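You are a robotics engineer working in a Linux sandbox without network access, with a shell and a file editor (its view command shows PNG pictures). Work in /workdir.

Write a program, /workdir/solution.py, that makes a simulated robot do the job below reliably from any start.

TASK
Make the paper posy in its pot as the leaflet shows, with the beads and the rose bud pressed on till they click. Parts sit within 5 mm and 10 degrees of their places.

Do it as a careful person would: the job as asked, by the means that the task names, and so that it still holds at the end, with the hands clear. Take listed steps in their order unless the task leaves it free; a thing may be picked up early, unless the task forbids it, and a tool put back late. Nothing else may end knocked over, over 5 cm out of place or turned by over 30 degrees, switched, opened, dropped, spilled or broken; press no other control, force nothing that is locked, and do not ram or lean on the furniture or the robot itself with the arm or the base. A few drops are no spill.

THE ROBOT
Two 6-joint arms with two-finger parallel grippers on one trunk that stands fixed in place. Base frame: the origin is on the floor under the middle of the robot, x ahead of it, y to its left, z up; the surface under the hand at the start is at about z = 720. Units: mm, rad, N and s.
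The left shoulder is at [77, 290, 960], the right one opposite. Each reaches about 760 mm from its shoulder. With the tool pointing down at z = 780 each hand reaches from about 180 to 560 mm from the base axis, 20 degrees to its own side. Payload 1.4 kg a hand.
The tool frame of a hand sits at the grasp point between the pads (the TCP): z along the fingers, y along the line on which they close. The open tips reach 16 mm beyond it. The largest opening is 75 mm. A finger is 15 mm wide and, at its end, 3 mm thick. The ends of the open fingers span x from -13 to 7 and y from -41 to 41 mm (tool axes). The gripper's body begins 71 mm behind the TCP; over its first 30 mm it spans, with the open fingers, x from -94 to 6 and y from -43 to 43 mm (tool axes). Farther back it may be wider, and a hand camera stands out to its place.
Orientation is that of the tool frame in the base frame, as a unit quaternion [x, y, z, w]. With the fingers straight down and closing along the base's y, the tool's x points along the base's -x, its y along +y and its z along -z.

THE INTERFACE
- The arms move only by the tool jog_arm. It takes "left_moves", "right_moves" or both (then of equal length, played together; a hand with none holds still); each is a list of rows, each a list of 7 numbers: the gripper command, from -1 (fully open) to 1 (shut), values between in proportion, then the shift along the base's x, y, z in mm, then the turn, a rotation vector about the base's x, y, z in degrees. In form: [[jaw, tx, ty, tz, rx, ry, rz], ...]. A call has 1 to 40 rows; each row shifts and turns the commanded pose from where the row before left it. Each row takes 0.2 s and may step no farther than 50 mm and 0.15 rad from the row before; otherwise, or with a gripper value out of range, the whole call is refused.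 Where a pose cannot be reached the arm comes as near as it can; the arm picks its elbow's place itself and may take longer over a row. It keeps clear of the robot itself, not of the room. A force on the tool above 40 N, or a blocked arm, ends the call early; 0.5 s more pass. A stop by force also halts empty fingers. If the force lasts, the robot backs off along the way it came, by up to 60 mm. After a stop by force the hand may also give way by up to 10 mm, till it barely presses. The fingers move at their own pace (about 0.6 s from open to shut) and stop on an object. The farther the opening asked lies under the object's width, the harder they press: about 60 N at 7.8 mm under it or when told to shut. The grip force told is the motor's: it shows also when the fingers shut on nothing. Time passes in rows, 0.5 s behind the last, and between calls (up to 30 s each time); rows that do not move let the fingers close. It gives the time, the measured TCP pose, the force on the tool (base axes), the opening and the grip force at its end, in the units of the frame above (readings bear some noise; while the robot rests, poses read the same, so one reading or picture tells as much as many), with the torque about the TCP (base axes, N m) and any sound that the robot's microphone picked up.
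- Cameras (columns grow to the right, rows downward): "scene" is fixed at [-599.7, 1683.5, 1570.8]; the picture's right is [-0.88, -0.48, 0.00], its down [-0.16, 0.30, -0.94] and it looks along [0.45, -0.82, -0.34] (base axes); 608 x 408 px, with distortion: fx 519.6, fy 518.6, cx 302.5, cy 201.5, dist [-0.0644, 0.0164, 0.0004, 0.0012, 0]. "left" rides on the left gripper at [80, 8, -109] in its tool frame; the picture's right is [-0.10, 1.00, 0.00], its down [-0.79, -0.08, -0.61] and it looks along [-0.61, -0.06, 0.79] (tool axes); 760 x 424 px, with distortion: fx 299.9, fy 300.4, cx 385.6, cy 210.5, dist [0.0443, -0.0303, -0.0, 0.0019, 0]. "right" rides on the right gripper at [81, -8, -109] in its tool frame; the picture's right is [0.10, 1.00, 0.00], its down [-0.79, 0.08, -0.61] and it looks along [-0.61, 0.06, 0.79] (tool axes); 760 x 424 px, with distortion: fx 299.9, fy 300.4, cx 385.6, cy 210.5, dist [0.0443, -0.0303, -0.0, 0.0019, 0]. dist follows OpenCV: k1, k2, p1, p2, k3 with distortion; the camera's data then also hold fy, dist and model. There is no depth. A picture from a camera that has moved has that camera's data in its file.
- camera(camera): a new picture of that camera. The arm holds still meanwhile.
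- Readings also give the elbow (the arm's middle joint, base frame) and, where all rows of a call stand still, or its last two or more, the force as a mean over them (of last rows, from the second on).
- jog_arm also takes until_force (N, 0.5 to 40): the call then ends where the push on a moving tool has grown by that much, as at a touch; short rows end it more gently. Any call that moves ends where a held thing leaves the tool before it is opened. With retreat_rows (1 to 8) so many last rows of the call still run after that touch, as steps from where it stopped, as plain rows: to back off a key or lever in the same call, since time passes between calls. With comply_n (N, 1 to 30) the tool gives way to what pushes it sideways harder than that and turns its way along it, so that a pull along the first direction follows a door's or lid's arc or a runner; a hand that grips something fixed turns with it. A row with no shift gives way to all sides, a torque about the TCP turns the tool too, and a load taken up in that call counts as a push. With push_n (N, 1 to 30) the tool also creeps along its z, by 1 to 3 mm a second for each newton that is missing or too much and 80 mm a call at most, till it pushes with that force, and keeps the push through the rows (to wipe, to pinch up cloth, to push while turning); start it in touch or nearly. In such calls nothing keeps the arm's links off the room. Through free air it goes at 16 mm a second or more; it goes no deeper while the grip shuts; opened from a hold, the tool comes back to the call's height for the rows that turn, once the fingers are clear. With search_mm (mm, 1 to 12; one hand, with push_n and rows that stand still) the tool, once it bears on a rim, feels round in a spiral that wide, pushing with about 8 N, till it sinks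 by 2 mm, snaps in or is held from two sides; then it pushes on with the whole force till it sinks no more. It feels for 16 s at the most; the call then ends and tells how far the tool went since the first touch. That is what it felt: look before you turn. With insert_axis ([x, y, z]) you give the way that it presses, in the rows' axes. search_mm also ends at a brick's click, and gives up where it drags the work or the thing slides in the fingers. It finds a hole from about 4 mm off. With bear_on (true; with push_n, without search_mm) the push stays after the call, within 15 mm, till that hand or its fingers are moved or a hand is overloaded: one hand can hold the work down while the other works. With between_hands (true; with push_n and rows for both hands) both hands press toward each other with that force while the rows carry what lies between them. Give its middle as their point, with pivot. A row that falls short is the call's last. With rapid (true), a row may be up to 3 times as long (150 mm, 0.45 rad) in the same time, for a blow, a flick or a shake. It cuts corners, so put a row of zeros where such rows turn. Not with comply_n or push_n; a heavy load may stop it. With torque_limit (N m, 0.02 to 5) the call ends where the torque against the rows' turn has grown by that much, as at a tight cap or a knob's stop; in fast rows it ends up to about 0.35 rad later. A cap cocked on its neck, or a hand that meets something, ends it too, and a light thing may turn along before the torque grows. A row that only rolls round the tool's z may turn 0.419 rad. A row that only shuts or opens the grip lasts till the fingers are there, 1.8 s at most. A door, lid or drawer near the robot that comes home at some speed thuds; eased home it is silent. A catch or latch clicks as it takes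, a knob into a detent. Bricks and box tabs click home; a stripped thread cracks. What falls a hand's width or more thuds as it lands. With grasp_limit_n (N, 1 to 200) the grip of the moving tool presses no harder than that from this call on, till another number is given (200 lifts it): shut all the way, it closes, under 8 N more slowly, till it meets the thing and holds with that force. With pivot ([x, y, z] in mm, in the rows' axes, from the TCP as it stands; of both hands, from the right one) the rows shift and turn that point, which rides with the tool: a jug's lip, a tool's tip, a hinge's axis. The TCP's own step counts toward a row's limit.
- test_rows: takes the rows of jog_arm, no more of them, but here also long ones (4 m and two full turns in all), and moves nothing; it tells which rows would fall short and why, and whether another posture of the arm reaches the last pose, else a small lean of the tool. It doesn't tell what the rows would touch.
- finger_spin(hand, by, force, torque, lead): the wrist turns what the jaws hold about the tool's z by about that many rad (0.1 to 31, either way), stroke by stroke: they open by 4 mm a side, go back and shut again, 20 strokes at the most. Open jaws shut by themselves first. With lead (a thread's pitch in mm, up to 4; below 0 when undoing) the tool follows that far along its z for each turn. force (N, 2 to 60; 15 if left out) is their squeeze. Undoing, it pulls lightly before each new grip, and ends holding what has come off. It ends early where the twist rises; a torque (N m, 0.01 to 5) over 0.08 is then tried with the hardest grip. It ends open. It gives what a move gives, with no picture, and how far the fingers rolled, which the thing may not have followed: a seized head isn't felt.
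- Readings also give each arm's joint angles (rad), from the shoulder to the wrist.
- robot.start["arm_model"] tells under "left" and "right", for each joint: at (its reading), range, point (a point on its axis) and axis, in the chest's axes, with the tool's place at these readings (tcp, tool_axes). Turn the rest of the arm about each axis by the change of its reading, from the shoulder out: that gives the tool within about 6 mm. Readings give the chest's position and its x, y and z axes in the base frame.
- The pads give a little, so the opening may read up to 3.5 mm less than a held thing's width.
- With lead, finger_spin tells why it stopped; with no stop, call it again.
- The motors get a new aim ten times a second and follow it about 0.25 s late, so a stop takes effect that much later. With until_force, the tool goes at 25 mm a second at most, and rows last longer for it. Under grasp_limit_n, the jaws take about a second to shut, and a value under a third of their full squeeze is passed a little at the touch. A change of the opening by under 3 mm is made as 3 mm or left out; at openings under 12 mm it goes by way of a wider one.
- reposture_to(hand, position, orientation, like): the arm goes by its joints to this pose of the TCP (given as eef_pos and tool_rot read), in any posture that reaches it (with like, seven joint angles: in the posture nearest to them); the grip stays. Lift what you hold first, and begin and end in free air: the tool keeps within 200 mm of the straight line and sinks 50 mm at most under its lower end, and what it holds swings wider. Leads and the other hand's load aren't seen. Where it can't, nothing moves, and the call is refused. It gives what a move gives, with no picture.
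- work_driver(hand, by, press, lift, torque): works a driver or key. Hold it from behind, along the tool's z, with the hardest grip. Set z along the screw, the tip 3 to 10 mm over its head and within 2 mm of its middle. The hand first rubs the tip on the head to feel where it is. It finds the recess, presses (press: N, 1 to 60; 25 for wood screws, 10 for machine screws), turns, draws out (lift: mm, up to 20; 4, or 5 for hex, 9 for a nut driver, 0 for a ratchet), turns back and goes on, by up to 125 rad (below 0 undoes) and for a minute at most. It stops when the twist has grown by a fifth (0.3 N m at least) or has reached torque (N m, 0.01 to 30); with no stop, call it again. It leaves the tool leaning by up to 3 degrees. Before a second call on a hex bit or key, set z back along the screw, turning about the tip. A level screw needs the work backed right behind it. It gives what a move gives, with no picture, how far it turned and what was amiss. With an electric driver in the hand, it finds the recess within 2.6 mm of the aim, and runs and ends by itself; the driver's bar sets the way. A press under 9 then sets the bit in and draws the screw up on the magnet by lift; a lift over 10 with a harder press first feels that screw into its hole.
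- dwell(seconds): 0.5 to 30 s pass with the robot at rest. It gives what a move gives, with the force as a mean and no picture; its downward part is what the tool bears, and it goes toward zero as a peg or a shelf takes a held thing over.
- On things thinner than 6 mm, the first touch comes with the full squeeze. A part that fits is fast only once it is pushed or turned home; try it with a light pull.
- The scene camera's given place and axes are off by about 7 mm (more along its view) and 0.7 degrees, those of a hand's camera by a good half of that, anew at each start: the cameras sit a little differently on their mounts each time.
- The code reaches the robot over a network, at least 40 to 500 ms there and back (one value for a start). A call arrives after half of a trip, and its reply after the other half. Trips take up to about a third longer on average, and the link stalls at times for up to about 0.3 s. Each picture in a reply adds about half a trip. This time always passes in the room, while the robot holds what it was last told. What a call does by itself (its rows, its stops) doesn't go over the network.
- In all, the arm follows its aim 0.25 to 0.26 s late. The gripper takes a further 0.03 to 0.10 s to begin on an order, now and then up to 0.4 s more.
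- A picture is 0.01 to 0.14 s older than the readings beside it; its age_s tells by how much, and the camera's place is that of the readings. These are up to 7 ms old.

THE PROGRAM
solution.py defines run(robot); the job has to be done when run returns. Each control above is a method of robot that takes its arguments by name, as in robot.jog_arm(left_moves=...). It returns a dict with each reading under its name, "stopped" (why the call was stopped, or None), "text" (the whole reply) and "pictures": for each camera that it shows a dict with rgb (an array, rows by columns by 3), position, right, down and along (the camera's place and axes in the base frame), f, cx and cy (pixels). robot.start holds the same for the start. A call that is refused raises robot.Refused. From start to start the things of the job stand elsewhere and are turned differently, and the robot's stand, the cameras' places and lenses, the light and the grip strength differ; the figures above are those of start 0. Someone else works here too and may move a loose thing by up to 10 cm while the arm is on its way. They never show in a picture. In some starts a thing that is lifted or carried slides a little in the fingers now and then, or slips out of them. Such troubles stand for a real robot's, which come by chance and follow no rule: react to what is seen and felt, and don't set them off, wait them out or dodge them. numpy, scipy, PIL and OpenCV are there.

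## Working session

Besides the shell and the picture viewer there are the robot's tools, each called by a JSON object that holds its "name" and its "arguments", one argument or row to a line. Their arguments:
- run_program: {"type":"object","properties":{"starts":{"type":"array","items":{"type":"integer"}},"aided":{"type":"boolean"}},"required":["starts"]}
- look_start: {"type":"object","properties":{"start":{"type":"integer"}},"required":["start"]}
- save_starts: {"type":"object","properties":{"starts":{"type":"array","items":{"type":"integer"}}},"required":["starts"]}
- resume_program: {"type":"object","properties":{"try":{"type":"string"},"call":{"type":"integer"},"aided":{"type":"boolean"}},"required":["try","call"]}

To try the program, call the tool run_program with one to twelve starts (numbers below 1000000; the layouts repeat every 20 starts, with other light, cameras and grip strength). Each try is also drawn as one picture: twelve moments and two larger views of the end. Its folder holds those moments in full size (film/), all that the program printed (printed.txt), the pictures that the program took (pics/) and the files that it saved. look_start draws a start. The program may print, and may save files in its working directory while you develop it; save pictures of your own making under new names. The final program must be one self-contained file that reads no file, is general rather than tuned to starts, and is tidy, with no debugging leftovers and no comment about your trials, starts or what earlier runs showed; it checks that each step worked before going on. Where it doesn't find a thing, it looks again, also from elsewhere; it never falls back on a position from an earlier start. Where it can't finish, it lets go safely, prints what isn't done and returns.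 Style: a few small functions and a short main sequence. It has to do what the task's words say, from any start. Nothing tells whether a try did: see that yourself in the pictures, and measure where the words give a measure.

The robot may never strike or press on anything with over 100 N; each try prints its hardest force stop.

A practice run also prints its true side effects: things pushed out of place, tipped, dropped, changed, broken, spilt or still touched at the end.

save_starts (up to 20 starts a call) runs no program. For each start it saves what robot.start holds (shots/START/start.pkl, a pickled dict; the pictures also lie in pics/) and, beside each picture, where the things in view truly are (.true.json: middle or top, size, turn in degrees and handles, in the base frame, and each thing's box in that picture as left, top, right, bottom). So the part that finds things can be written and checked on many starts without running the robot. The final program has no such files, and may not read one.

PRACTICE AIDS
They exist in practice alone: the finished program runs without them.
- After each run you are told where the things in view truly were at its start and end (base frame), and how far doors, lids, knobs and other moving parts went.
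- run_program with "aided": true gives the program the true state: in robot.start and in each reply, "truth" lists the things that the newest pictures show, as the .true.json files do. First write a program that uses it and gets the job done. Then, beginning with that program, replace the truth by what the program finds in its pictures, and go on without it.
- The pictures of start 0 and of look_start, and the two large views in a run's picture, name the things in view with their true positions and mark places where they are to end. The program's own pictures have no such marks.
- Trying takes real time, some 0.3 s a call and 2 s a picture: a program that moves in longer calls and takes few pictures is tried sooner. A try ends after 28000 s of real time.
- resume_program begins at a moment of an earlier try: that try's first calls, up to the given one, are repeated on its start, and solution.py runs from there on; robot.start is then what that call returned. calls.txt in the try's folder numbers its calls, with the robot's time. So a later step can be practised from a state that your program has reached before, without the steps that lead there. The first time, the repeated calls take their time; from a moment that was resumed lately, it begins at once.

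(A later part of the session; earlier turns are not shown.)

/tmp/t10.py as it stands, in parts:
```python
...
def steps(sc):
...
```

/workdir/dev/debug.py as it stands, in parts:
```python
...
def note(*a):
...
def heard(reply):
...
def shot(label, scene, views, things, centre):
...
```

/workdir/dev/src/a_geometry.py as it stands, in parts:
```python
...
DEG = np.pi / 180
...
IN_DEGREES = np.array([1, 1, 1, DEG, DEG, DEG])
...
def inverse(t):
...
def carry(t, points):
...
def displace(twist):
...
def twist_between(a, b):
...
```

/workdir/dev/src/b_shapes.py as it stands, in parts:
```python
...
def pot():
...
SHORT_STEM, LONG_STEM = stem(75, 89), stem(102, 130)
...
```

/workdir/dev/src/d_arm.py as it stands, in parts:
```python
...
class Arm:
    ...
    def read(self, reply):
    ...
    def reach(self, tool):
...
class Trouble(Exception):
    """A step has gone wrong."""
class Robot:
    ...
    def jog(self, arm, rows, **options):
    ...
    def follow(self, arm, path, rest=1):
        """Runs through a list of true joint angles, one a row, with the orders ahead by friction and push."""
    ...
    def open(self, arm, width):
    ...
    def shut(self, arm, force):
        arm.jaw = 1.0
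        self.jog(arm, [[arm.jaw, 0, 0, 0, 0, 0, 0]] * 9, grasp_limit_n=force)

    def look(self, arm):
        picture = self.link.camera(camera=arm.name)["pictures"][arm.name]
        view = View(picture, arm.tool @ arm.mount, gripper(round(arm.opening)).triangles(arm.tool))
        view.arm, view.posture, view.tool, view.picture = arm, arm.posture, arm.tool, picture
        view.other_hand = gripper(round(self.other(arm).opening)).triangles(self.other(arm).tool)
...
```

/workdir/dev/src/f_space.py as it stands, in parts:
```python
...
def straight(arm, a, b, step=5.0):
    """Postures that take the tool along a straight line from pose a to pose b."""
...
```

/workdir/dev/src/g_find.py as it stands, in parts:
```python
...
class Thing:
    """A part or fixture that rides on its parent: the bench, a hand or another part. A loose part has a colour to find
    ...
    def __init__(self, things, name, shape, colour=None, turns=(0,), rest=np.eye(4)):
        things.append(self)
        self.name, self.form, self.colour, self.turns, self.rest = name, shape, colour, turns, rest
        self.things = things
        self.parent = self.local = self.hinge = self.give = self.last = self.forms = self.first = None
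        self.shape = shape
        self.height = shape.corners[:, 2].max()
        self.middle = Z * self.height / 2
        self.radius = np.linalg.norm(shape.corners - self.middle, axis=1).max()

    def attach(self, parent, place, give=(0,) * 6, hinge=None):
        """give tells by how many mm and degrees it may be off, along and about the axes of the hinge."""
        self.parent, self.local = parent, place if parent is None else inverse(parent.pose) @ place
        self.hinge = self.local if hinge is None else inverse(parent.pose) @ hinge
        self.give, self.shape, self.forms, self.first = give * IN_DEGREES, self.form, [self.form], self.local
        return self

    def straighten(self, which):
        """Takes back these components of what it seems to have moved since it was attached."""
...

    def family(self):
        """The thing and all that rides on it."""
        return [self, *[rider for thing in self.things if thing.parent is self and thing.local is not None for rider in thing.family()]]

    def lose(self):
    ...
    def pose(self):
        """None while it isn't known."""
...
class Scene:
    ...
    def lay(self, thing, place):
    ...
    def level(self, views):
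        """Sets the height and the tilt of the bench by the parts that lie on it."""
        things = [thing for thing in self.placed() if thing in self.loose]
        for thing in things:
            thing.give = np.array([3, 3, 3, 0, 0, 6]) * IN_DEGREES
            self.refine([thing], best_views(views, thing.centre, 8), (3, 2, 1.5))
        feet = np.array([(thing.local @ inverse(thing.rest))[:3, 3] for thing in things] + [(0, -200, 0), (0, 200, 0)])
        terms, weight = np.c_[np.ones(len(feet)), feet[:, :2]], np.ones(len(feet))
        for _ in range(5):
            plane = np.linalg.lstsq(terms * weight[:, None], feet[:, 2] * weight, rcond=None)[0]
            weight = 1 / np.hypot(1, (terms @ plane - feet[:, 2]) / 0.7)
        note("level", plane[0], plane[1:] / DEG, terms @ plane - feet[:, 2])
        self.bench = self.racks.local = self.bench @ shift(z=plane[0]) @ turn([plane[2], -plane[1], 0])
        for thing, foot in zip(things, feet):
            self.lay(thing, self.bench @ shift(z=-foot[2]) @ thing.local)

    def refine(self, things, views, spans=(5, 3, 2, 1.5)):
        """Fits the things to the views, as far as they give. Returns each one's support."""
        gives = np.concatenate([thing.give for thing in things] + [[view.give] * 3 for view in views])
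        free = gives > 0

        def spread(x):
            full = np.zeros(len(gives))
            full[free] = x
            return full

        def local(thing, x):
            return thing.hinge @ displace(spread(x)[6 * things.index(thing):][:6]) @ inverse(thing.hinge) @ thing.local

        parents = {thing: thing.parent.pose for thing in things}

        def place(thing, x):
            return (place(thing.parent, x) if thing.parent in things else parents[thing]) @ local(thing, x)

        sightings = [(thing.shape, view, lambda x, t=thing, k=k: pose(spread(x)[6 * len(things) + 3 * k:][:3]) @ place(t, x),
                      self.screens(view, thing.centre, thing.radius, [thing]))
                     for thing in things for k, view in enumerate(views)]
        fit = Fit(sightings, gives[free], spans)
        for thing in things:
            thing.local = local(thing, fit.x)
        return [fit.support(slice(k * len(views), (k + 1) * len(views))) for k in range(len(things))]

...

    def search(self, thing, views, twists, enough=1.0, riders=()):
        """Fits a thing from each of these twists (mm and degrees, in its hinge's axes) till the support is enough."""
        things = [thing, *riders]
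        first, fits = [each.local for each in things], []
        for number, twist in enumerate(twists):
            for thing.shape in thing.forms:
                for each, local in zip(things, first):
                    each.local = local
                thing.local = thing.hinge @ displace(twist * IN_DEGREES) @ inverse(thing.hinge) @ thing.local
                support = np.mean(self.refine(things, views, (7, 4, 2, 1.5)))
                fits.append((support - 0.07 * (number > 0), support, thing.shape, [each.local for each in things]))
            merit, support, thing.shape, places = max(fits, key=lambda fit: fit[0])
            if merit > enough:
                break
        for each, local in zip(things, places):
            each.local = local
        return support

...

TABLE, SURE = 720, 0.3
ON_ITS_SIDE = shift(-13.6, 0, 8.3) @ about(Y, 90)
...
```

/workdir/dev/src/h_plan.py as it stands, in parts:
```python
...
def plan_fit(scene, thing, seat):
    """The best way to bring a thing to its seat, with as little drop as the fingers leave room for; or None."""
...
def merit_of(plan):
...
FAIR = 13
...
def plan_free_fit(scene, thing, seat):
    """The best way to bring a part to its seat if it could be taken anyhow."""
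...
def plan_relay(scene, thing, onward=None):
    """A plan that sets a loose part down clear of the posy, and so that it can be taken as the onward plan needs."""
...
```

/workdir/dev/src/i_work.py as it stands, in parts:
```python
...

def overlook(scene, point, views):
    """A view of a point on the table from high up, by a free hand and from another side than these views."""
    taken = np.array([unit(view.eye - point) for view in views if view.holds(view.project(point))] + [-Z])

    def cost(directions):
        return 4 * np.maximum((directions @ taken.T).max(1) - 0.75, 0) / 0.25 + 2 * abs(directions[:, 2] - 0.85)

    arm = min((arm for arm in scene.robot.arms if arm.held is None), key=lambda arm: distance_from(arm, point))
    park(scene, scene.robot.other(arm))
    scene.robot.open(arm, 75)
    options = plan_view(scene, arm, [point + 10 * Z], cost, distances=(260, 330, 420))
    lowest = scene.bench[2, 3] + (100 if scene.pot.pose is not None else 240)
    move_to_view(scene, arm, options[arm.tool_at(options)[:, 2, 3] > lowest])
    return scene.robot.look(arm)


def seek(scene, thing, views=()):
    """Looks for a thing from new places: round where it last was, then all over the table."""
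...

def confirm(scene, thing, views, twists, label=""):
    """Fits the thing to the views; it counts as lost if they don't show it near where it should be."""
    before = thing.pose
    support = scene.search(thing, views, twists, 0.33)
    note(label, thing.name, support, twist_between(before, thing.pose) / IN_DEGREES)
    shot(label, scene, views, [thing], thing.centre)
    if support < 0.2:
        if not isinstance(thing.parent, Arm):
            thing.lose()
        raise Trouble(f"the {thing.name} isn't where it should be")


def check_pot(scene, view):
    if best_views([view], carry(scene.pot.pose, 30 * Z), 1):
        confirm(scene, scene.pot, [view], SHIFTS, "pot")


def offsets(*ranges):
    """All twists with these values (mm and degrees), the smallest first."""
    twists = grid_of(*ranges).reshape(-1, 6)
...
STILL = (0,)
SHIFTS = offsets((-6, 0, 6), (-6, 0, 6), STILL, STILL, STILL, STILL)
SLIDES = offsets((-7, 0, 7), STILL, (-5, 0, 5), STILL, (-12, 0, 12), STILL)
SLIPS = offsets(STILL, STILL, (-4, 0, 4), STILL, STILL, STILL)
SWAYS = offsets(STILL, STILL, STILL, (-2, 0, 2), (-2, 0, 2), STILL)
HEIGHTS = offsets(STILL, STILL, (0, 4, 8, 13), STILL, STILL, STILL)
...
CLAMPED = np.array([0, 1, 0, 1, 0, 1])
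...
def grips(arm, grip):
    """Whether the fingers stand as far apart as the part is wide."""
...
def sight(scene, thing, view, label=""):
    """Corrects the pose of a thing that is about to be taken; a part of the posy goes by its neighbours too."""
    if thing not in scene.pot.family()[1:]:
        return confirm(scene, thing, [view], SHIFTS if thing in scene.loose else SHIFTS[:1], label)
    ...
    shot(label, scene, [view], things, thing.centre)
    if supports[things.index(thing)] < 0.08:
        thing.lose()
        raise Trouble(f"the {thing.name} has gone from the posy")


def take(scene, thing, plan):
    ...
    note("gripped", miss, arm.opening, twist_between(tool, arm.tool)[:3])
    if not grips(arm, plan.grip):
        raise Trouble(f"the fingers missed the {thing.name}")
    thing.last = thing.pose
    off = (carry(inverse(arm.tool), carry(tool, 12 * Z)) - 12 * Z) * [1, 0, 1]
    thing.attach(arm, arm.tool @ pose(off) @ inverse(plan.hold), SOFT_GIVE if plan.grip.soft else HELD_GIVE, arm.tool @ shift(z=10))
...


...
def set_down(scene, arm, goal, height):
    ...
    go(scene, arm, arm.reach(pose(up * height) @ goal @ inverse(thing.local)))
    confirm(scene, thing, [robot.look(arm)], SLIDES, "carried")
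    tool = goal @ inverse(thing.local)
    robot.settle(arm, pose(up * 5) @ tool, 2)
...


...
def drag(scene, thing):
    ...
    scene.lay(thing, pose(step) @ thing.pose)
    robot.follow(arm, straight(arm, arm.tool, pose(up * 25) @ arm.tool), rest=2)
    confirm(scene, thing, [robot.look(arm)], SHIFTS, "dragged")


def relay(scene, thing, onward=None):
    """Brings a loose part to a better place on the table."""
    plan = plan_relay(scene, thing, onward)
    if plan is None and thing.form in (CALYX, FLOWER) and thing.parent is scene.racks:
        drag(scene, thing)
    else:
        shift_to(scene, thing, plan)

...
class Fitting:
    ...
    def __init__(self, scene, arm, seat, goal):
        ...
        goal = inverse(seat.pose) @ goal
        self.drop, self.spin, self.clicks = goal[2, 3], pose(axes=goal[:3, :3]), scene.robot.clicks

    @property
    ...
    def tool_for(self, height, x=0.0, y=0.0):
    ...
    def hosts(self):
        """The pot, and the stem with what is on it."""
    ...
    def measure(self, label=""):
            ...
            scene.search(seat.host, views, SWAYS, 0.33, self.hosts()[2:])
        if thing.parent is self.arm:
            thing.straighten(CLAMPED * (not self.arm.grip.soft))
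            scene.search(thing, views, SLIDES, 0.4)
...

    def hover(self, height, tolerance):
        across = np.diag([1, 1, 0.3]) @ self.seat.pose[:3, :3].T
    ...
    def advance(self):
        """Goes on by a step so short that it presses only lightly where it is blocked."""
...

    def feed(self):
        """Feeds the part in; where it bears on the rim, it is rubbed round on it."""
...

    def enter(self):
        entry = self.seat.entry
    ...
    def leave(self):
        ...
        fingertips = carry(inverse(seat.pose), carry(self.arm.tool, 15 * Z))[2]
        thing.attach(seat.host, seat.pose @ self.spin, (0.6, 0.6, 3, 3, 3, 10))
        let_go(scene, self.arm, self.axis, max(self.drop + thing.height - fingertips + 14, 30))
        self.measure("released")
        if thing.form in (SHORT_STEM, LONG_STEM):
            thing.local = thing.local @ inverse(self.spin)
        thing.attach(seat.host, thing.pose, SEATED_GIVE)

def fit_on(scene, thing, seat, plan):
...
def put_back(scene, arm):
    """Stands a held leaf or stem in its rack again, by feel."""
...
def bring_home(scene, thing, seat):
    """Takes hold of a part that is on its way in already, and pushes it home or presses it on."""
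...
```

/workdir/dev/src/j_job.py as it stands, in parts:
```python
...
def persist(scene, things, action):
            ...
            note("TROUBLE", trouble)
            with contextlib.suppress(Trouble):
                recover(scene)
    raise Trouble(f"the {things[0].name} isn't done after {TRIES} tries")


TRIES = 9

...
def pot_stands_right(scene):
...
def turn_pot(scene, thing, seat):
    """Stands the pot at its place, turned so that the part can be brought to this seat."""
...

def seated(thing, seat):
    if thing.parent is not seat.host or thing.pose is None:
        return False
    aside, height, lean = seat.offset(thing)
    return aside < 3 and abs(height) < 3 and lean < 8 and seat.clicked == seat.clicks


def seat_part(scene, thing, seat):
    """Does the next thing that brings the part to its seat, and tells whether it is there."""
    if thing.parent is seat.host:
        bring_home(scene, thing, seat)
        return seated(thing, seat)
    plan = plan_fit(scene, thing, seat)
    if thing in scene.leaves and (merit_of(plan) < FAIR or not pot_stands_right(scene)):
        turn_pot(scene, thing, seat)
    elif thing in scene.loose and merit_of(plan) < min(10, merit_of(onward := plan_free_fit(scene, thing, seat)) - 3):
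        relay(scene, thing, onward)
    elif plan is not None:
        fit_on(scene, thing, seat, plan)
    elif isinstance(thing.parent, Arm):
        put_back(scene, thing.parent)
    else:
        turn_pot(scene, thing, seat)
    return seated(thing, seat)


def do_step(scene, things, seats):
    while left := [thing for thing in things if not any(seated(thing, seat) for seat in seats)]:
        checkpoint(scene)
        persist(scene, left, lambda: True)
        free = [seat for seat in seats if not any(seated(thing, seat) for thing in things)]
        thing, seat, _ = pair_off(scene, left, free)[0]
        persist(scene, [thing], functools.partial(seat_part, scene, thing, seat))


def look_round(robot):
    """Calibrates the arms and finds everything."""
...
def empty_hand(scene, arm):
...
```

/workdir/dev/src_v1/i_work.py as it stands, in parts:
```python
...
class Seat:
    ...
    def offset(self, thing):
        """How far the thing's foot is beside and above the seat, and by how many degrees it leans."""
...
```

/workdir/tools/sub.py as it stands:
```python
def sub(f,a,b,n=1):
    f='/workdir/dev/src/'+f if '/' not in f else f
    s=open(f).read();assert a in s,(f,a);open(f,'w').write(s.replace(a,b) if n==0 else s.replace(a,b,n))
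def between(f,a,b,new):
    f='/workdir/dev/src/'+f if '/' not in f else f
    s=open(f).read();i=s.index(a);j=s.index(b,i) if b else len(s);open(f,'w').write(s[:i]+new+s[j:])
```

```bash
cd /workdir; cat > /tmp/ed.py <<'E'
exec(open('/workdir/tools/sub.py').read())
# --- evidence
sub('g_find.py','''        self.parent = self.local = self.hinge = self.give = self.last = self.forms = self.first = None
        self.shape = shape
''','''        self.parent = self.local = self.hinge = self.give = self.last = self.forms = self.first = None
        self.shape, self.shown, self.doubts = shape, False, 0
''')
sub('g_find.py','''self.form, [self.form], self.local
        return self
''','''self.form, [self.form], self.local
        self.doubts = 0
        return self
''')
sub('g_find.py','''        """Fits the things to the views, as far as they give. Returns each one's support."""''','''        """Fits the things to the views, as far as they give. Notes which ones are in sight, and returns each one's support."""''')
sub('g_find.py','''        for thing in things:
            thing.local = local(thing, fit.x)
''','''        for thing, count in zip(things, fit.counts.reshape(len(things), -1).sum(1)):
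            thing.local, thing.shown = local(thing, fit.x), count > 12
''')
between('g_find.py','    def search(self, thing, views, twists','TABLE, SURE','''    def search(self, thing, views, twists, enough=1.0, riders=(), least=0.0):
        """Fits a thing from each of these twists (mm and degrees, in its hinge's axes) till the support is enough.
        A twist other than the first counts only with the least support."""
        fits = []
        for number, twist in enumerate(twists):
            for shape in thing.forms:
                with self.imagined():
                    thing.shape, thing.local = shape, thing.hinge @ displace(twist * IN_DEGREES) @ inverse(thing.hinge) @ thing.local
                    support = np.mean(self.refine([thing, *riders], views, (7, 4, 2, 1.5)))
                    if number == 0 or support > least:
                        fits.append((support - 0.07 * (number > 0), support, self.state()))
            merit, support, state = max(fits, key=lambda fit: fit[0])
            if merit > enough:
                break
        self.restore(state)
        return support

    def state(self):
        return [dict(vars(thing)) for thing in self.things]

    def restore(self, state):
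        for thing, values in zip(self.things, state):
            vars(thing).update(values)

    @contextlib.contextmanager
    def imagined(self):
        """Takes back whatever is done to the things meanwhile."""
        state = self.state()
        try:
            yield
        finally:
            self.restore(state)


''')
between('i_work.py','def confirm(','def check_pot','''def confirm(scene, thing, views, twists, label=""):
    """Fits the thing to the views; it is in doubt if they should show it there and don't."""
    before, local = thing.pose, thing.local
    support = scene.search(thing, views, twists, 0.33, least=SURE)
    note(label, thing.name, support, twist_between(before, thing.pose) / IN_DEGREES, "" if thing.shown else "HIDDEN")
    shot(label, scene, views, [thing], thing.centre)
    if support < 0.2 and thing.shown:
        doubt(thing, local)


def doubt(thing, local):
    """A thing that isn't seen counts as lost, unless it is in a hand."""
    thing.local, thing.doubts = local, thing.doubts + 1
    if not isinstance(thing.parent, Arm):
        thing.lose()
    raise Trouble(f"the {thing.name} isn't where it should be")


''')
sub('i_work.py','''SLIDES = offsets((-7, 0, 7), STILL, (-5, 0, 5), STILL, (-12, 0, 12), STILL)
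''','''SLIDES = np.r_[offsets((-7, 0, 7), STILL, (-5, 0, 5), STILL, (-12, 0, 12), STILL),
               offsets(STILL, STILL, STILL, STILL, (-48, -36, -24, 24, 36, 48), STILL)]
''')
sub('i_work.py','''    if not grips(arm, plan.grip):
        raise''','''    if not grips(arm, plan.grip):
        if thing.parent is scene.racks and thing in scene.loose:
            thing.lose()
        raise''')
sub('i_work.py','''    confirm(scene, thing, [robot.look(arm)], SLIDES, "carried")
''','''    with contextlib.suppress(Trouble):
        confirm(scene, thing, [robot.look(arm)], SLIDES, "carried")
''')
sub('i_work.py','''    robot.follow(arm, straight(arm, arm.tool, pose(up * 25) @ arm.tool), rest=2)
    confirm(scene, thing, [robot.look(arm)], SHIFTS, "dragged")
''','''    robot.follow(arm, straight(arm, arm.tool, pose(up * 25) @ arm.tool), rest=2)
    thing.lose()
''')
sub('d_arm.py','''        arm.jaw = 1.0
        self.jog(arm, [[arm.jaw, 0, 0, 0, 0, 0, 0]] * 9, grasp_limit_n=force)
''','''        arm.jaw = 1.0
        for count in (9, 2, 4, 4):
            before = arm.opening
            self.jog(arm, [[arm.jaw, 0, 0, 0, 0, 0, 0]] * count, grasp_limit_n=force)
            if before - arm.opening < 0.5:
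                break
''')
between('i_work.py','        if thing.parent is self.arm:\n            thing.straighten','    def hover(','''        local, held = thing.local, thing.parent is self.arm
        buried = held and seat.clicks and self.height < seat.entry - 1.4
        if held and not buried:
            thing.straighten(CLAMPED * (not self.arm.grip.soft))
            scene.search(thing, views, SLIDES, 0.4, least=0.36)
        if not buried:
            scene.search(thing, views, SLIPS if held else HEIGHTS, least=SURE)
        things = [*self.hosts(), thing]
        supports = scene.refine(things, views)
        note(label, np.round(supports, 2), (inverse(seat.pose) @ thing.pose)[:3, 3] - seat.entry * Z, "lean", seat.offset(thing)[2],
             "pot", scene.pot.pose[:3, 3], "side", moved, "in hand", twist_between(thing.first, thing.local) / IN_DEGREES if thing.parent is self.arm else "")
        shot(label, scene, views, things, carry(seat.pose, seat.entry * Z))
        if max(supports[:-1]) < 0.2:
            doubt(scene.pot, scene.pot.local)
        if supports[-1] < 0.17 and thing.shown and not buried:
            doubt(thing, local)
        if held and np.linalg.norm(twist_between(self.hold, thing.local)[3:]) > 15 * DEG:
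            raise Trouble(f"the {thing.name} has turned in the fingers")

''')
sub('i_work.py','''        self.drop, self.spin, self.clicks = goal[2, 3], pose(axes=goal[:3, :3]), scene.robot.clicks
''','''        self.drop, self.spin, self.hold, self.clicks = goal[2, 3], pose(axes=goal[:3, :3]), arm.held.local, scene.robot.clicks
''')
between('i_work.py','    def feed(self):','    def enter(self)','''    def rub(self, radius):
        angles = np.arange(16) * np.pi / 4
        ring = radius * np.minimum(np.sin(angles / 4) * 2, 1) * np.array([np.cos(angles), np.sin(angles)])
        self.arm.push = -2.5 * self.axis
        self.robot.follow(self.arm, self.arm.reach(np.array([self.tool_for(self.seat.entry - 1, *xy) for xy in ring.T])))
        self.arm.push = np.zeros(3)
        note("  rubbed", (inverse(self.seat.pose) @ self.thing.pose)[:3, 3] - self.seat.entry * Z, self.arm.force)

    def feed(self):
        """Feeds the part in; where a firmly held one bears on the rim, it is rubbed round on it."""
        self.advance()
        for radius in (0, 0.9, 1.6, 0):
            if self.height < self.seat.entry - 3:
                break
            if radius and self.height > self.seat.entry - 1.4 and not self.arm.grip.soft:
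                self.rub(radius)
            self.advance()

''')
sub('j_job.py','''    if thing.parent is seat.host:
        bring_home(scene, thing, seat)
        return seated(thing, seat)
''','''    if thing.parent is seat.host:
        bring_home(scene, thing, seat)
        return seated(thing, seat)
    if thing.doubts > 1:
        empty_hand(scene, thing.parent)
        return False
''')
E
python /tmp/ed.py; grep -n "doubts" dev/src/*.py; sed -n 1,141p dev/src/e_calibrate.py | head -0
```

```text
dev/src/g_find.py:14:        self.shape, self.shown, self.doubts = shape, False, 0
dev/src/g_find.py:24:        self.doubts = 0
dev/src/i_work.py:89:    thing.local, thing.doubts = local, thing.doubts + 1
dev/src/j_job.py:138:    if thing.doubts > 1:
```

```bash
cd /workdir; cat > /tmp/ed.py <<'E'
exec(open('/workdir/tools/sub.py').read())
between('i_work.py','def doubt(','def check_pot','''def doubt(scene, thing, local):
    """Takes back the fit of a thing that isn't seen; one that lay on the table counts as lost."""
    thing.local, thing.doubts = local, thing.doubts + 1
    if thing.parent is scene.racks and thing in scene.loose:
        thing.lose()
    raise Trouble(f"the {thing.name} isn't where it should be")


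def look_again(scene, thing):
    """Checks from two other sides whether a part is still in its rack or in the posy."""
    views = []
    for _ in range(2):
        views.append(overlook(scene, thing.centre, views, (170, 220, 280)))
        check_pot(scene, views[-1])
    support = scene.search(thing, views, HEIGHTS, 0.33, least=SURE)
    note("again", thing.name, support)
    shot("again", scene, views, [thing], thing.centre)
    thing.doubts = 0
    if support < 0.15 and thing.shown:
        thing.lose()


''')
sub('i_work.py','doubt(thing, local)','doubt(scene, thing, local)',0)
sub('i_work.py','doubt(scene.pot, scene.pot.local)','doubt(scene, scene.pot, scene.pot.local)')
sub('i_work.py','''    if supports[things.index(thing)] < 0.08:
        thing.lose()
        raise Trouble(f"the {thing.name} has gone from the posy")
''','''    if supports[things.index(thing)] < 0.08 and thing.shown:
        doubt(scene, thing, thing.local)
''')
sub('i_work.py','''def overlook(scene, point, views):
    """A view of a point on the table from high up, by a free hand and from another side than these views."""''','''def overlook(scene, point, views, distances=(260, 330, 420)):
    """A view of a point from above, by a free hand and from another side than these views."""''')
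sub('i_work.py','cost, distances=(260, 330, 420))','cost, distances=distances)')
sub('i_work.py','''        thing.attach(seat.host, seat.pose @ self.spin, (0.6, 0.6, 3, 3, 3, 10))
''','''        thing.attach(seat.host, seat.pose if thing.form in (SHORT_STEM, LONG_STEM) else seat.pose @ self.spin, (0.6, 0.6, 3, 3, 3, 10))
''')
sub('i_work.py','''        if thing.form in (SHORT_STEM, LONG_STEM):
            thing.local = thing.local @ inverse(self.spin)
''','')
between('j_job.py','def seated(','def do_step','''def seated(thing, seat):
    if thing.parent is not seat.host or thing.pose is None or thing.doubts:
        return False
    aside, height, lean = seat.offset(thing)
    return aside < 3 and abs(height) < 3 and lean < 8 and seat.clicked == seat.clicks


def bring_nearer(scene, thing, seat):
    """Fits a part that is on the table or in a hand, or does what has to come before that."""
    plan = plan_fit(scene, thing, seat)
    if thing in scene.leaves and (merit_of(plan) < FAIR or not pot_stands_right(scene)):
        turn_pot(scene, thing, seat)
    elif thing in scene.loose and merit_of(plan) < min(10, merit_of(onward := plan_free_fit(scene, thing, seat)) - 3):
        relay(scene, thing, onward)
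    elif plan is not None:
        fit_on(scene, thing, seat, plan)
    elif isinstance(thing.parent, Arm):
        put_back(scene, thing.parent)
    else:
        turn_pot(scene, thing, seat)


def seat_part(scene, thing, seat):
    """Does the next thing that brings the part to its seat, and tells whether it is there."""
    if thing.doubts and not isinstance(thing.parent, Arm):
        look_again(scene, thing)
    elif thing.doubts > 1:
        empty_hand(scene, thing.parent)
    elif thing.parent is seat.host:
        bring_home(scene, thing, seat)
    else:
        bring_nearer(scene, thing, seat)
    return seated(thing, seat)


''')
sub('j_job.py','TRIES = 9','TRIES = 12')
E
python /tmp/ed.py; cat tools/build.sh; cat tools/dry.py | head -60
```

```text
#!/bin/bash
# build.sh [run call]  -> dev solution; with arguments also sets the checkpoint to resume from
cd /workdir; cat dev/src/*.py dev/debug.py $EXTRA > solution.py; python3 -m py_compile solution.py
if [ -n "$1" ]; then ls /workdir/runs/$1/ckpt/*_$2.pkl | tee dev/resume.txt; fi
# dry run of the whole job without pictures: dry.py [-v] starts (surveyed scenes) or run:call checkpoints
exec(open('/workdir/tools/lib.py').read())
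VERB='-v' in sys.argv;LOGS=[];ROWS=[0];TRIES=4
def note(*a):
    s=' '.join(str(np.round(x,1) if isinstance(x,(float,np.floating,np.ndarray)) else x) for x in a)
    if s.startswith(('=====','TROUBLE')):
        LOGS.append(s)
        if VERB: print(s,round(time.process_time()),flush=True)
def _follow(self,arm,path,rest=1):
    if (arm.slack(np.array(path))<0).any(): raise Trouble("can't reach that far")
    arm.play=0;arm.motors=arm.motors_for(path[-1]);ROWS[0]+=len(path)+rest+3
    for _ in range(3): arm.motors=arm.motors+path[-1]-arm.joints
Robot.follow=_follow;Robot.jog=lambda *a,**k:None;Robot.look=lambda *a:None
def _open(self,arm,w): arm.opening=w;arm.jaw=0
Robot.open=_open
_take=take
def take(scene,thing,plan):
    Robot.shut=lambda self,arm,f:setattr(arm,'opening',plan.grip.width*(0.83 if plan.grip.soft and thing.form is not CALYX else 1)-0.5)
    _take(scene,thing,plan);Robot.shut=lambda self,arm,f:setattr(arm,'opening',0)
Robot.shut=lambda self,arm,f:setattr(arm,'opening',0)
def confirm(*a): pass
Fitting.measure=lambda *a:None
def sight(*a): pass
def check_pot(*a): pass
def press(robot,arm,tool,axis): robot.follow(arm,[arm.reach(tool)]);robot.clicks+=1
for s in [a for a in sys.argv[1:] if a!='-v']:
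    if ':' in s:
        r,c=s.split(':');sc=load_ckpt(r,int(c) if c else min(int(f.split('_')[-1][:-4]) for f in glob.glob(f'/workdir/runs/{r}/ckpt/*')))
        if not c: del sc.pot_place
    else: robot,views,sc=load_scene(int(s))
    sc.steps=steps_of(sc);LOGS.clear();t=time.process_time();ROWS[0]=0
    try: make_posy(sc);res='DONE'
    except Trouble as e: res=f'FAIL {e}';dump_scene(sc,f'/tmp/fail{s}.pkl')
    low=[l[6:44] for l in LOGS if l.startswith('=====') and any(w.replace('.','').replace('-','').isdigit() and '.' in w and float(w)<11 for w in l.split('left' if ' left ' in l else 'right')[-1].split()[:1])]
    print(s,res,'cpu',round(time.process_time()-t),'rows s',ROWS[0]//5,'moves',sum('move' in l for l in LOGS),'low',low,sorted({l for l in LOGS if l.startswith('TROUBLE')}),flush=True)
```

```bash
cd /workdir; export OMP_NUM_THREADS=1 OPENBLAS_NUM_THREADS=1; cat > /tmp/ed.py <<'E'
exec(open('/workdir/tools/sub.py').read())
sub('i_work.py','''    with contextlib.suppress(Trouble):
        confirm(scene, thing, [robot.look(arm)], SLIDES, "carried")
    tool = goal @ inverse(thing.local)
''','''    local = thing.local
    with contextlib.suppress(Trouble):
        confirm(scene, thing, [robot.look(arm)], SLIDES, "carried")
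    tool = goal @ inverse(local if thing.has_turned(local) else thing.local)
''')
sub('i_work.py','''        if held and np.linalg.norm(twist_between(self.hold, thing.local)[3:]) > 15 * DEG:''','''        if held and thing.has_turned(self.hold):''')
sub('g_find.py','''    def family(self):''','''    def has_turned(self, local):
        return np.linalg.norm(twist_between(local, self.local)[3:]) > 15 * DEG

    def family(self):''')
sub('i_work.py','''    plan = plan_relay(scene, thing, onward)
    if plan is None and thing.form''','''    plan = plan_relay(scene, thing, onward)
    if plan is None and isinstance(thing.parent, Arm):
        thing.local = thing.first
        plan = plan_relay(scene, thing)
    if plan is None and thing.form''')
sub('/workdir/tools/dry.py','def sight(*a): pass\n','def sight(*a): pass\ndef seek(sc,t,v=()): sc.lay(t,t.last)\n')
sub('/workdir/tools/lib.py','def heard(*a): pass\n','Thing.doubts=0;Thing.shown=True\ndef heard(*a): pass\n')
sub('/workdir/dev/debug.py','def note(*a):\n','Thing.doubts, Thing.shown = 0, True\ndef note(*a):\n')
E
python /tmp/ed.py; timeout 500 python tools/dry.py 5 | cut -c1-300 & 
cat > /tmp/piv.py <<'E'
exec(open('/workdir/tools/lib.py').read())
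sc,V=scene_at('027_start27',136);t=sc.calyx;local=t.local
sc,V=scene_at('027_start27',137);t=sc.calyx;t.local=t.first=local;t0=time.time()
print(sc.search(t,V,SLIDES,0.4,least=0.36),twist_between(local,t.local)/IN_DEGREES,t.has_turned(local),time.time()-t0)
sc.pot_place=sc.pot.pose;seat=sc.steps[5][1][0];print(merit_of(plan_fit(sc,t,seat)),merit_of(plan_relay(sc,t)))
E
python /tmp/piv.py; wait
```

```text
0.49431965280607815 [ 4.54  0.02 -6.4   0.24 36.92 -0.01] True 1.4179883003234863
18.72 -50
5 DONE cpu 80 rows s 923 moves 4 low ['move bead right 10.4 [ 428.8 -269.8]'] []
```

```bash
cd /workdir; tools/build.sh
```

```text
(no output)
```

{"name": "run_program", "arguments": {
  "starts": [45,47,21,23,26,28,30,31]
}}

```text
start 45: the program ran to its end; ended at 2749 s after 1650 calls; force stops 0; side effects: py bead1 is still touched; picture: runs/028_start45/film.png
truly, at the start (base frame, mm): posy pot middle [424.0, -341.0, 763.0], turned -117.0 degrees; paper leaf middle [539.0, -307.0, 782.0], turned 0.0 degrees; paper leaf middle [539.0, -373.0, 782.0], turned 0.0 degrees; paper leaf middle [539.0, -439.0, 782.0], turned 0.0 degrees; short stem middle [540.0, 102.0, 770.0], turned -90.0 degrees; star flower middle [431.0, -130.0, 728.0], turned 113.0 degrees; short stem middle [540.0, 52.0, 770.0], turned -90.0 degrees; star flower middle [500.0, -508.0, 728.0], turned -12.0 degrees; short stem middle [540.0, 2.0, 770.0], turned -90.0 degrees; star flower middle [386.0, -486.0, 728.0], turned -166.0 degrees; long stem middle [540.0, -48.0, 791.0], turned -90.0 degrees; rose calyx middle [748.0, 97.0, 725.0], turned -29.0 degrees; large petal cup middle [408.0, 107.0, 733.0], turned 146.0 degrees; middle petal cup middle [558.0, -150.0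, 733.0], turned -176.0 degrees; small petal cup middle [670.0, -490.0, 732.0], turned 156.0 degrees; yellow bead middle [477.0, 113.0, 727.0], turned -97.0 degrees
truly, at the end (base frame, mm): posy pot middle [391.0, -99.0, 763.0], turned 0.0 degrees; paper leaf middle [391.0, -168.0, 821.0], turned 90.0 degrees; paper leaf middle [450.0, -64.0, 821.0], turned 30.0 degrees; paper leaf middle [331.0, -64.0, 821.0], turned -30.0 degrees; short stem middle [391.0, -60.0, 823.0], turned 143.0 degrees; star flower middle [342.0, -128.0, 858.0], turned -19.0 degrees; short stem middle [357.0, -119.0, 823.0], turned -176.0 degrees; star flower middle [439.0, -127.0, 858.0], turned 69.0 degrees; short stem middle [424.0, -118.0, 823.0], turned -98.0 degrees; star flower middle [391.0, -42.0, 858.0], turned -44.0 degrees; long stem middle [540.0, -48.0, 791.0], turned -90.0 degrees; rose calyx middle [748.0, 97.0, 725.0], turned -29.0 degrees; large petal cup middle [408.0, 107.0, 733.0], turned 146.0 degrees; middle petal cup middle [558.0, -150.0, 733.0], turned -176.0 degrees; small petal cup middle [670.0, -490.0, 732.0], turned 156.0 degrees; yellow bead middle [391.0, -41.0, 862.0], turned -157.0 degrees
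Not in place: bead, stem, calyx, large cup, middle cup, small cup, bud.

start 47: the program ran to its end; ended at 1267 s after 637 calls; force stops 0; side effects: none; picture: runs/028_start47/film.png
truly, at the start (base frame, mm): posy pot middle [496.0, -80.0, 763.0], turned -88.0 degrees; paper leaf middle [489.0, -207.0, 782.0], turned 0.0 degrees; paper leaf middle [489.0, -273.0, 782.0], turned 0.0 degrees; paper leaf middle [489.0, -339.0, 782.0], turned 0.0 degrees; short stem middle [490.0, 202.0, 770.0], turned -90.0 degrees; star flower middle [327.0, -204.0, 728.0], turned -4.0 degrees; short stem middle [490.0, 152.0, 770.0], turned -90.0 degrees; star flower middle [353.0, -100.0, 728.0], turned 143.0 degrees; short stem middle [490.0, 102.0, 770.0], turned -90.0 degrees; star flower middle [356.0, -412.0, 728.0], turned 27.0 degrees; long stem middle [490.0, 52.0, 791.0], turned -90.0 degrees; rose calyx middle [372.0, 206.0, 725.0], turned 175.0 degrees; large petal cup middle [594.0, 151.0, 733.0], turned 161.0 degrees; middle petal cup middle [339.0, 103.0, 733.0], turned 114.0 degrees; small petal cup middle [397.0, 36.0, 732.0], turned -107.0 degrees; yellow bead middle [305.0, 23.0, 727.0], turned -86.0 degrees
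truly, at the end (base frame, mm): posy pot middle [364.0, -50.0, 763.0], turned 131.0 degrees; paper leaf middle [375.0, -118.0, 821.0], turned -79.0 degrees; paper leaf middle [298.0, -28.0, 821.0], turned -19.0 degrees; paper leaf middle [415.0, -4.0, 821.0], turned 41.0 degrees; short stem middle [357.0, -12.0, 823.0], turned 3.0 degrees; star flower middle [321.0, -87.0, 858.0], turned -142.0 degrees; short stem middle [334.0, -75.0, 823.0], turned 164.0 degrees; star flower middle [354.0, 5.0, 858.0], turned -64.0 degrees; short stem middle [400.0, -62.0, 823.0], turned -104.0 degrees; star flower middle [417.0, -68.0, 858.0], turned 41.0 degrees; long stem middle [490.0, 52.0, 791.0], turned -90.0 degrees; rose calyx middle [372.0, 206.0, 725.0], turned 175.0 degrees; large petal cup middle [594.0, 151.0, 733.0], turned 161.0 degrees; middle petal cup middle [339.0, 103.0, 733.0], turned 114.0 degrees; small petal cup middle [397.0, 36.0, 732.0], turned -107.0 degrees; yellow bead middle [321.0, -88.0, 862.0], turned -60.0 degrees
Not in place: leaf, leaf, leaf, stem, stem, stem, star flower, star flower, star flower, bead, bead, bead, stem, calyx, large cup, middle cup, small cup, bud.

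start 21: the program ran to its end; ended at 1938 s after 929 calls; force stops 0; side effects: none; picture: runs/028_start21/film.png
truly, at the start (base frame, mm): posy pot middle [503.0, -161.0, 763.0], turned -106.0 degrees; paper leaf middle [489.0, -257.0, 782.0], turned 0.0 degrees; paper leaf middle [489.0, -323.0, 782.0], turned 0.0 degrees; paper leaf middle [489.0, -389.0, 782.0], turned 0.0 degrees; short stem middle [490.0, 152.0, 770.0], turned -90.0 degrees; star flower middle [582.0, -470.0, 728.0], turned 18.0 degrees; short stem middle [490.0, 102.0, 770.0], turned -90.0 degrees; star flower middle [413.0, -474.0, 728.0], turned -55.0 degrees; short stem middle [490.0, 52.0, 770.0], turned -90.0 degrees; star flower middle [322.0, -341.0, 728.0], turned 169.0 degrees; long stem middle [490.0, 2.0, 791.0], turned -90.0 degrees; rose calyx middle [311.0, -73.0, 725.0], turned 13.0 degrees; large petal cup middle [349.0, 65.0, 733.0], turned -153.0 degrees; middle petal cup middle [303.0, 167.0, 733.0], turned -138.0 degrees; small petal cup middle [430.0, -260.0, 732.0], turned 157.0 degrees; yellow bead middle [321.0, -169.0, 727.0], turned 144.0 degrees
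truly, at the end (base frame, mm): posy pot middle [385.0, -69.0, 763.0], turned 7.0 degrees; paper leaf middle [393.0, -138.0, 821.0], turned 97.0 degrees; paper leaf middle [441.0, -29.0, 821.0], turned 37.0 degrees; paper leaf middle [322.0, -42.0, 821.0], turned -23.0 degrees; short stem middle [381.0, -31.0, 823.0], turned 9.0 degrees; star flower middle [379.0, -14.0, 858.0], turned 84.0 degrees; short stem middle [354.0, -93.0, 823.0], turned 165.0 degrees; star flower middle [437.0, -92.0, 858.0], turned 33.0 degrees; short stem middle [421.0, -85.0, 823.0], turned -112.0 degrees; star flower middle [340.0, -103.0, 858.0], turned 39.0 degrees; long stem middle [385.0, -69.0, 848.0], turned -126.0 degrees; rose calyx middle [386.0, -67.0, 890.0], turned 76.0 degrees; large petal cup middle [386.0, -69.0, 902.0], turned 167.0 degrees; middle petal cup middle [386.0, -69.0, 906.0], turned -167.0 degrees; small petal cup middle [385.0, -70.0, 909.0], turned 165.0 degrees; yellow bead middle [339.0, -103.0, 862.0], turned -56.0 degrees
The posy is finished.

start 23: the program ran to its end; ended at 1900 s after 1027 calls; force stops 0; side effects: none; picture: runs/028_start23/film.png
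truly, at the start (base frame, mm): posy pot middle [503.0, -136.0, 763.0], turned -101.0 degrees; paper leaf middle [489.0, -307.0, 782.0], turned 0.0 degrees; paper leaf middle [489.0, -373.0, 782.0], turned 0.0 degrees; paper leaf middle [489.0, -439.0, 782.0], turned 0.0 degrees; short stem middle [490.0, 102.0, 770.0], turned -90.0 degrees; star flower middle [461.0, -523.0, 728.0], turned -81.0 degrees; short stem middle [490.0, 52.0, 770.0], turned -90.0 degrees; star flower middle [319.0, -465.0, 728.0], turned -162.0 degrees; short stem middle [490.0, 2.0, 770.0], turned -90.0 degrees; star flower middle [331.0, -340.0, 728.0], turned 175.0 degrees; long stem middle [490.0, -48.0, 791.0], turned -90.0 degrees; rose calyx middle [409.0, 77.0, 725.0], turned -33.0 degrees; large petal cup middle [425.0, -28.0, 733.0], turned 82.0 degrees; middle petal cup middle [539.0, 13.0, 733.0], turned -175.0 degrees; small petal cup middle [307.0, -115.0, 732.0], turned -109.0 degrees; yellow bead middle [362.0, -226.0, 727.0], turned 0.0 degrees
truly, at the end (base frame, mm): posy pot middle [389.0, -102.0, 763.0], turned 120.0 degrees; paper leaf middle [388.0, -171.0, 821.0], turned -90.0 degrees; paper leaf middle [450.0, -69.0, 821.0], turned -150.0 degrees; paper leaf middle [329.0, -68.0, 821.0], turned -30.0 degrees; short stem middle [390.0, -63.0, 823.0], turned 1.0 degrees; star flower middle [341.0, -131.0, 858.0], turned 158.0 degrees; short stem middle [356.0, -122.0, 823.0], turned -177.0 degrees; star flower middle [389.0, -46.0, 858.0], turned -74.0 degrees; short stem middle [423.0, -121.0, 823.0], turned -82.0 degrees; star flower middle [438.0, -130.0, 858.0], turned 93.0 degrees; long stem middle [390.0, -101.0, 848.0], turned -150.0 degrees; rose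 calyx middle [392.0, -102.0, 890.0], turned -44.0 degrees; large petal cup middle [390.0, -101.0, 902.0], turned 22.0 degrees; middle petal cup middle [390.0, -101.0, 906.0], turned 143.0 degrees; small petal cup middle [390.0, -100.0, 910.0], turned -82.0 degrees; yellow bead middle [340.0, -131.0, 862.0], turned -167.0 degrees
The posy is finished.

start 26: the program ran to its end; ended at 1892 s after 959 calls; force stops 0; side effects: none; picture: runs/028_start26/film.png
truly, at the start (base frame, mm): posy pot middle [521.0, -175.0, 763.0], turned -84.0 degrees; paper leaf middle [489.0, -307.0, 782.0], turned 0.0 degrees; paper leaf middle [489.0, -373.0, 782.0], turned 0.0 degrees; paper leaf middle [489.0, -439.0, 782.0], turned 0.0 degrees; short stem middle [490.0, 102.0, 770.0], turned -90.0 degrees; star flower middle [386.0, -6.0, 728.0], turned 40.0 degrees; short stem middle [490.0, 52.0, 770.0], turned -90.0 degrees; star flower middle [401.0, -199.0, 728.0], turned 118.0 degrees; short stem middle [490.0, 2.0, 770.0], turned -90.0 degrees; star flower middle [430.0, -445.0, 728.0], turned 119.0 degrees; long stem middle [490.0, -48.0, 791.0], turned -90.0 degrees; rose calyx middle [380.0, 120.0, 725.0], turned -53.0 degrees; large petal cup middle [272.0, -21.0, 733.0], turned 175.0 degrees; middle petal cup middle [399.0, -101.0, 733.0], turned 74.0 degrees; small petal cup middle [335.0, -169.0, 732.0], turned -112.0 degrees; yellow bead middle [552.0, -49.0, 727.0], turned 13.0 degrees
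truly, at the end (base frame, mm): posy pot middle [376.0, -70.0, 763.0], turned -114.0 degrees; paper leaf middle [432.0, -29.0, 821.0], turned 36.0 degrees; paper leaf middle [314.0, -40.0, 821.0], turned 156.0 degrees; paper leaf middle [384.0, -138.0, 821.0], turned 96.0 degrees; short stem middle [372.0, -31.0, 823.0], turned 8.0 degrees; star flower middle [371.0, -14.0, 858.0], turned -148.0 degrees; short stem middle [345.0, -93.0, 823.0], turned 159.0 degrees; star flower middle [331.0, -103.0, 858.0], turned -27.0 degrees; short stem middle [412.0, -85.0, 823.0], turned -101.0 degrees; star flower middle [427.0, -92.0, 858.0], turned 99.0 degrees; long stem middle [376.0, -70.0, 848.0], turned -105.0 degrees; rose calyx middle [378.0, -69.0, 890.0], turned 23.0 degrees; large petal cup middle [376.0, -69.0, 902.0], turned 5.0 degrees; middle petal cup middle [377.0, -69.0, 906.0], turned 50.0 degrees; small petal cup middle [376.0, -69.0, 909.0], turned -56.0 degrees; yellow bead middle [331.0, -104.0, 862.0], turned 45.0 degrees
The posy is finished.

start 28: the program ran to its end; ended at 1830 s after 1037 calls; force stops 0; side effects: none; picture: runs/028_start28/film.png
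truly, at the start (base frame, mm): posy pot middle [503.0, -96.0, 763.0], turned -168.0 degrees; paper leaf middle [489.0, -207.0, 782.0], turned 0.0 degrees; paper leaf middle [489.0, -273.0, 782.0], turned 0.0 degrees; paper leaf middle [489.0, -339.0, 782.0], turned 0.0 degrees; short stem middle [490.0, 202.0, 770.0], turned -90.0 degrees; star flower middle [545.0, -363.0, 728.0], turned -78.0 degrees; short stem middle [490.0, 152.0, 770.0], turned -90.0 degrees; star flower middle [353.0, -364.0, 728.0], turned -122.0 degrees; short stem middle [490.0, 102.0, 770.0], turned -90.0 degrees; star flower middle [442.0, -331.0, 728.0], turned 114.0 degrees; long stem middle [490.0, 52.0, 791.0], turned -90.0 degrees; rose calyx middle [392.0, 169.0, 725.0], turned -32.0 degrees; large petal cup middle [339.0, 58.0, 733.0], turned -177.0 degrees; middle petal cup middle [364.0, -94.0, 733.0], turned -152.0 degrees; small petal cup middle [385.0, -252.0, 732.0], turned 8.0 degrees; yellow bead middle [543.0, 86.0, 727.0], turned -94.0 degrees
truly, at the end (base frame, mm): posy pot middle [380.0, -93.0, 763.0], turned 122.0 degrees; paper leaf middle [319.0, -61.0, 821.0], turned 152.0 degrees; paper leaf middle [438.0, -56.0, 821.0], turned -148.0 degrees; paper leaf middle [382.0, -161.0, 821.0], turned -88.0 degrees; short stem middle [378.0, -54.0, 823.0], turned 8.0 degrees; star flower middle [377.0, -36.0, 858.0], turned 36.0 degrees; short stem middle [347.0, -113.0, 823.0], turned 174.0 degrees; star flower middle [332.0, -122.0, 858.0], turned 152.0 degrees; short stem middle [414.0, -111.0, 823.0], turned -119.0 degrees; star flower middle [429.0, -119.0, 858.0], turned 96.0 degrees; long stem middle [379.0, -92.0, 848.0], turned -116.0 degrees; rose calyx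 middle [376.0, -92.0, 890.0], turned -150.0 degrees; large petal cup middle [378.0, -91.0, 902.0], turned -142.0 degrees; middle petal cup middle [378.0, -91.0, 906.0], turned -28.0 degrees; small petal cup middle [378.0, -91.0, 910.0], turned 74.0 degrees; yellow bead middle [331.0, -122.0, 862.0], turned 159.0 degrees
The posy is finished.

start 30: the program ran to its end; ended at 2167 s after 1074 calls; force stops 2, the hardest at 40 N; side effects: none; picture: runs/028_start30/film.png
truly, at the start (base frame, mm): posy pot middle [635.0, -415.0, 763.0], turned -105.0 degrees; paper leaf middle [489.0, -257.0, 782.0], turned 0.0 degrees; paper leaf middle [489.0, -323.0, 782.0], turned 0.0 degrees; paper leaf middle [489.0, -389.0, 782.0], turned 0.0 degrees; short stem middle [490.0, 152.0, 770.0], turned -90.0 degrees; star flower middle [468.0, -154.0, 728.0], turned -164.0 degrees; short stem middle [490.0, 102.0, 770.0], turned -90.0 degrees; star flower middle [344.0, -159.0, 728.0], turned -44.0 degrees; short stem middle [490.0, 52.0, 770.0], turned -90.0 degrees; star flower middle [307.0, -263.0, 728.0], turned 63.0 degrees; long stem middle [490.0, 2.0, 791.0], turned -90.0 degrees; rose calyx middle [312.0, -82.0, 725.0], turned -83.0 degrees; large petal cup middle [304.0, 25.0, 733.0], turned -94.0 degrees; middle petal cup middle [320.0, 100.0, 733.0], turned -171.0 degrees; small petal cup middle [544.0, -236.0, 732.0], turned -141.0 degrees; yellow bead middle [397.0, 63.0, 727.0], turned -88.0 degrees
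truly, at the end (base frame, mm): posy pot middle [409.0, -82.0, 763.0], turned 123.0 degrees; paper leaf middle [467.0, -45.0, 821.0], turned 33.0 degrees; paper leaf middle [348.0, -50.0, 821.0], turned -27.0 degrees; paper leaf middle [414.0, -151.0, 821.0], turned 93.0 degrees; short stem middle [407.0, -44.0, 823.0], turned -2.0 degrees; star flower middle [362.0, -114.0, 858.0], turned 31.0 degrees; short stem middle [376.0, -104.0, 823.0], turned -173.0 degrees; star flower middle [458.0, -109.0, 859.0], turned -74.0 degrees; short stem middle [443.0, -100.0, 823.0], turned -109.0 degrees; star flower middle [407.0, -26.0, 858.0], turned -116.0 degrees; long stem middle [409.0, -82.0, 848.0], turned -102.0 degrees; rose calyx middle [411.0, -82.0, 890.0], turned 12.0 degrees; large petal cup middle [409.0, -83.0, 902.0], turned -119.0 degrees; middle petal cup middle [409.0, -82.0, 906.0], turned 126.0 degrees; small petal cup middle [408.0, -82.0, 909.0], turned 180.0 degrees; yellow bead middle [406.0, -25.0, 862.0], turned -31.0 degrees
The posy is finished.

start 31: the program ran to its end; ended at 1828 s after 946 calls; force stops 0; side effects: none; picture: runs/028_start31/film.png
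truly, at the start (base frame, mm): posy pot middle [554.0, -94.0, 763.0], turned 93.0 degrees; paper leaf middle [539.0, -207.0, 782.0], turned 0.0 degrees; paper leaf middle [539.0, -273.0, 782.0], turned 0.0 degrees; paper leaf middle [539.0, -339.0, 782.0], turned 0.0 degrees; short stem middle [540.0, 202.0, 770.0], turned -90.0 degrees; star flower middle [377.0, 35.0, 728.0], turned -13.0 degrees; short stem middle [540.0, 152.0, 770.0], turned -90.0 degrees; star flower middle [378.0, -280.0, 728.0], turned -139.0 degrees; short stem middle [540.0, 102.0, 770.0], turned -90.0 degrees; star flower middle [387.0, -366.0, 728.0], turned -177.0 degrees; long stem middle [540.0, 52.0, 791.0], turned -90.0 degrees; rose calyx middle [366.0, 114.0, 725.0], turned 44.0 degrees; large petal cup middle [347.0, -56.0, 733.0], turned 81.0 degrees; middle petal cup middle [474.0, 15.0, 733.0], turned 90.0 degrees; small petal cup middle [452.0, -234.0, 732.0], turned -132.0 degrees; yellow bead middle [458.0, -37.0, 727.0], turned -10.0 degrees
truly, at the end (base frame, mm): posy pot middle [398.0, -99.0, 763.0], turned -120.0 degrees; paper leaf middle [398.0, -167.0, 821.0], turned -90.0 degrees; paper leaf middle [457.0, -63.0, 821.0], turned 30.0 degrees; paper leaf middle [338.0, -64.0, 821.0], turned -30.0 degrees; short stem middle [398.0, -60.0, 823.0], turned -1.0 degrees; star flower middle [398.0, -42.0, 858.0], turned 35.0 degrees; short stem middle [364.0, -118.0, 823.0], turned 161.0 degrees; star flower middle [446.0, -126.0, 858.0], turned 151.0 degrees; short stem middle [431.0, -118.0, 823.0], turned -120.0 degrees; star flower middle [349.0, -127.0, 858.0], turned 28.0 degrees; long stem middle [398.0, -98.0, 848.0], turned -90.0 degrees; rose calyx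 middle [396.0, -100.0, 890.0], turned -146.0 degrees; large petal cup middle [397.0, -99.0, 902.0], turned 40.0 degrees; middle petal cup middle [398.0, -99.0, 906.0], turned 88.0 degrees; small petal cup middle [398.0, -99.0, 909.0], turned -128.0 degrees; yellow bead middle [447.0, -127.0, 862.0], turned -98.0 degrees
The posy is finished.
```

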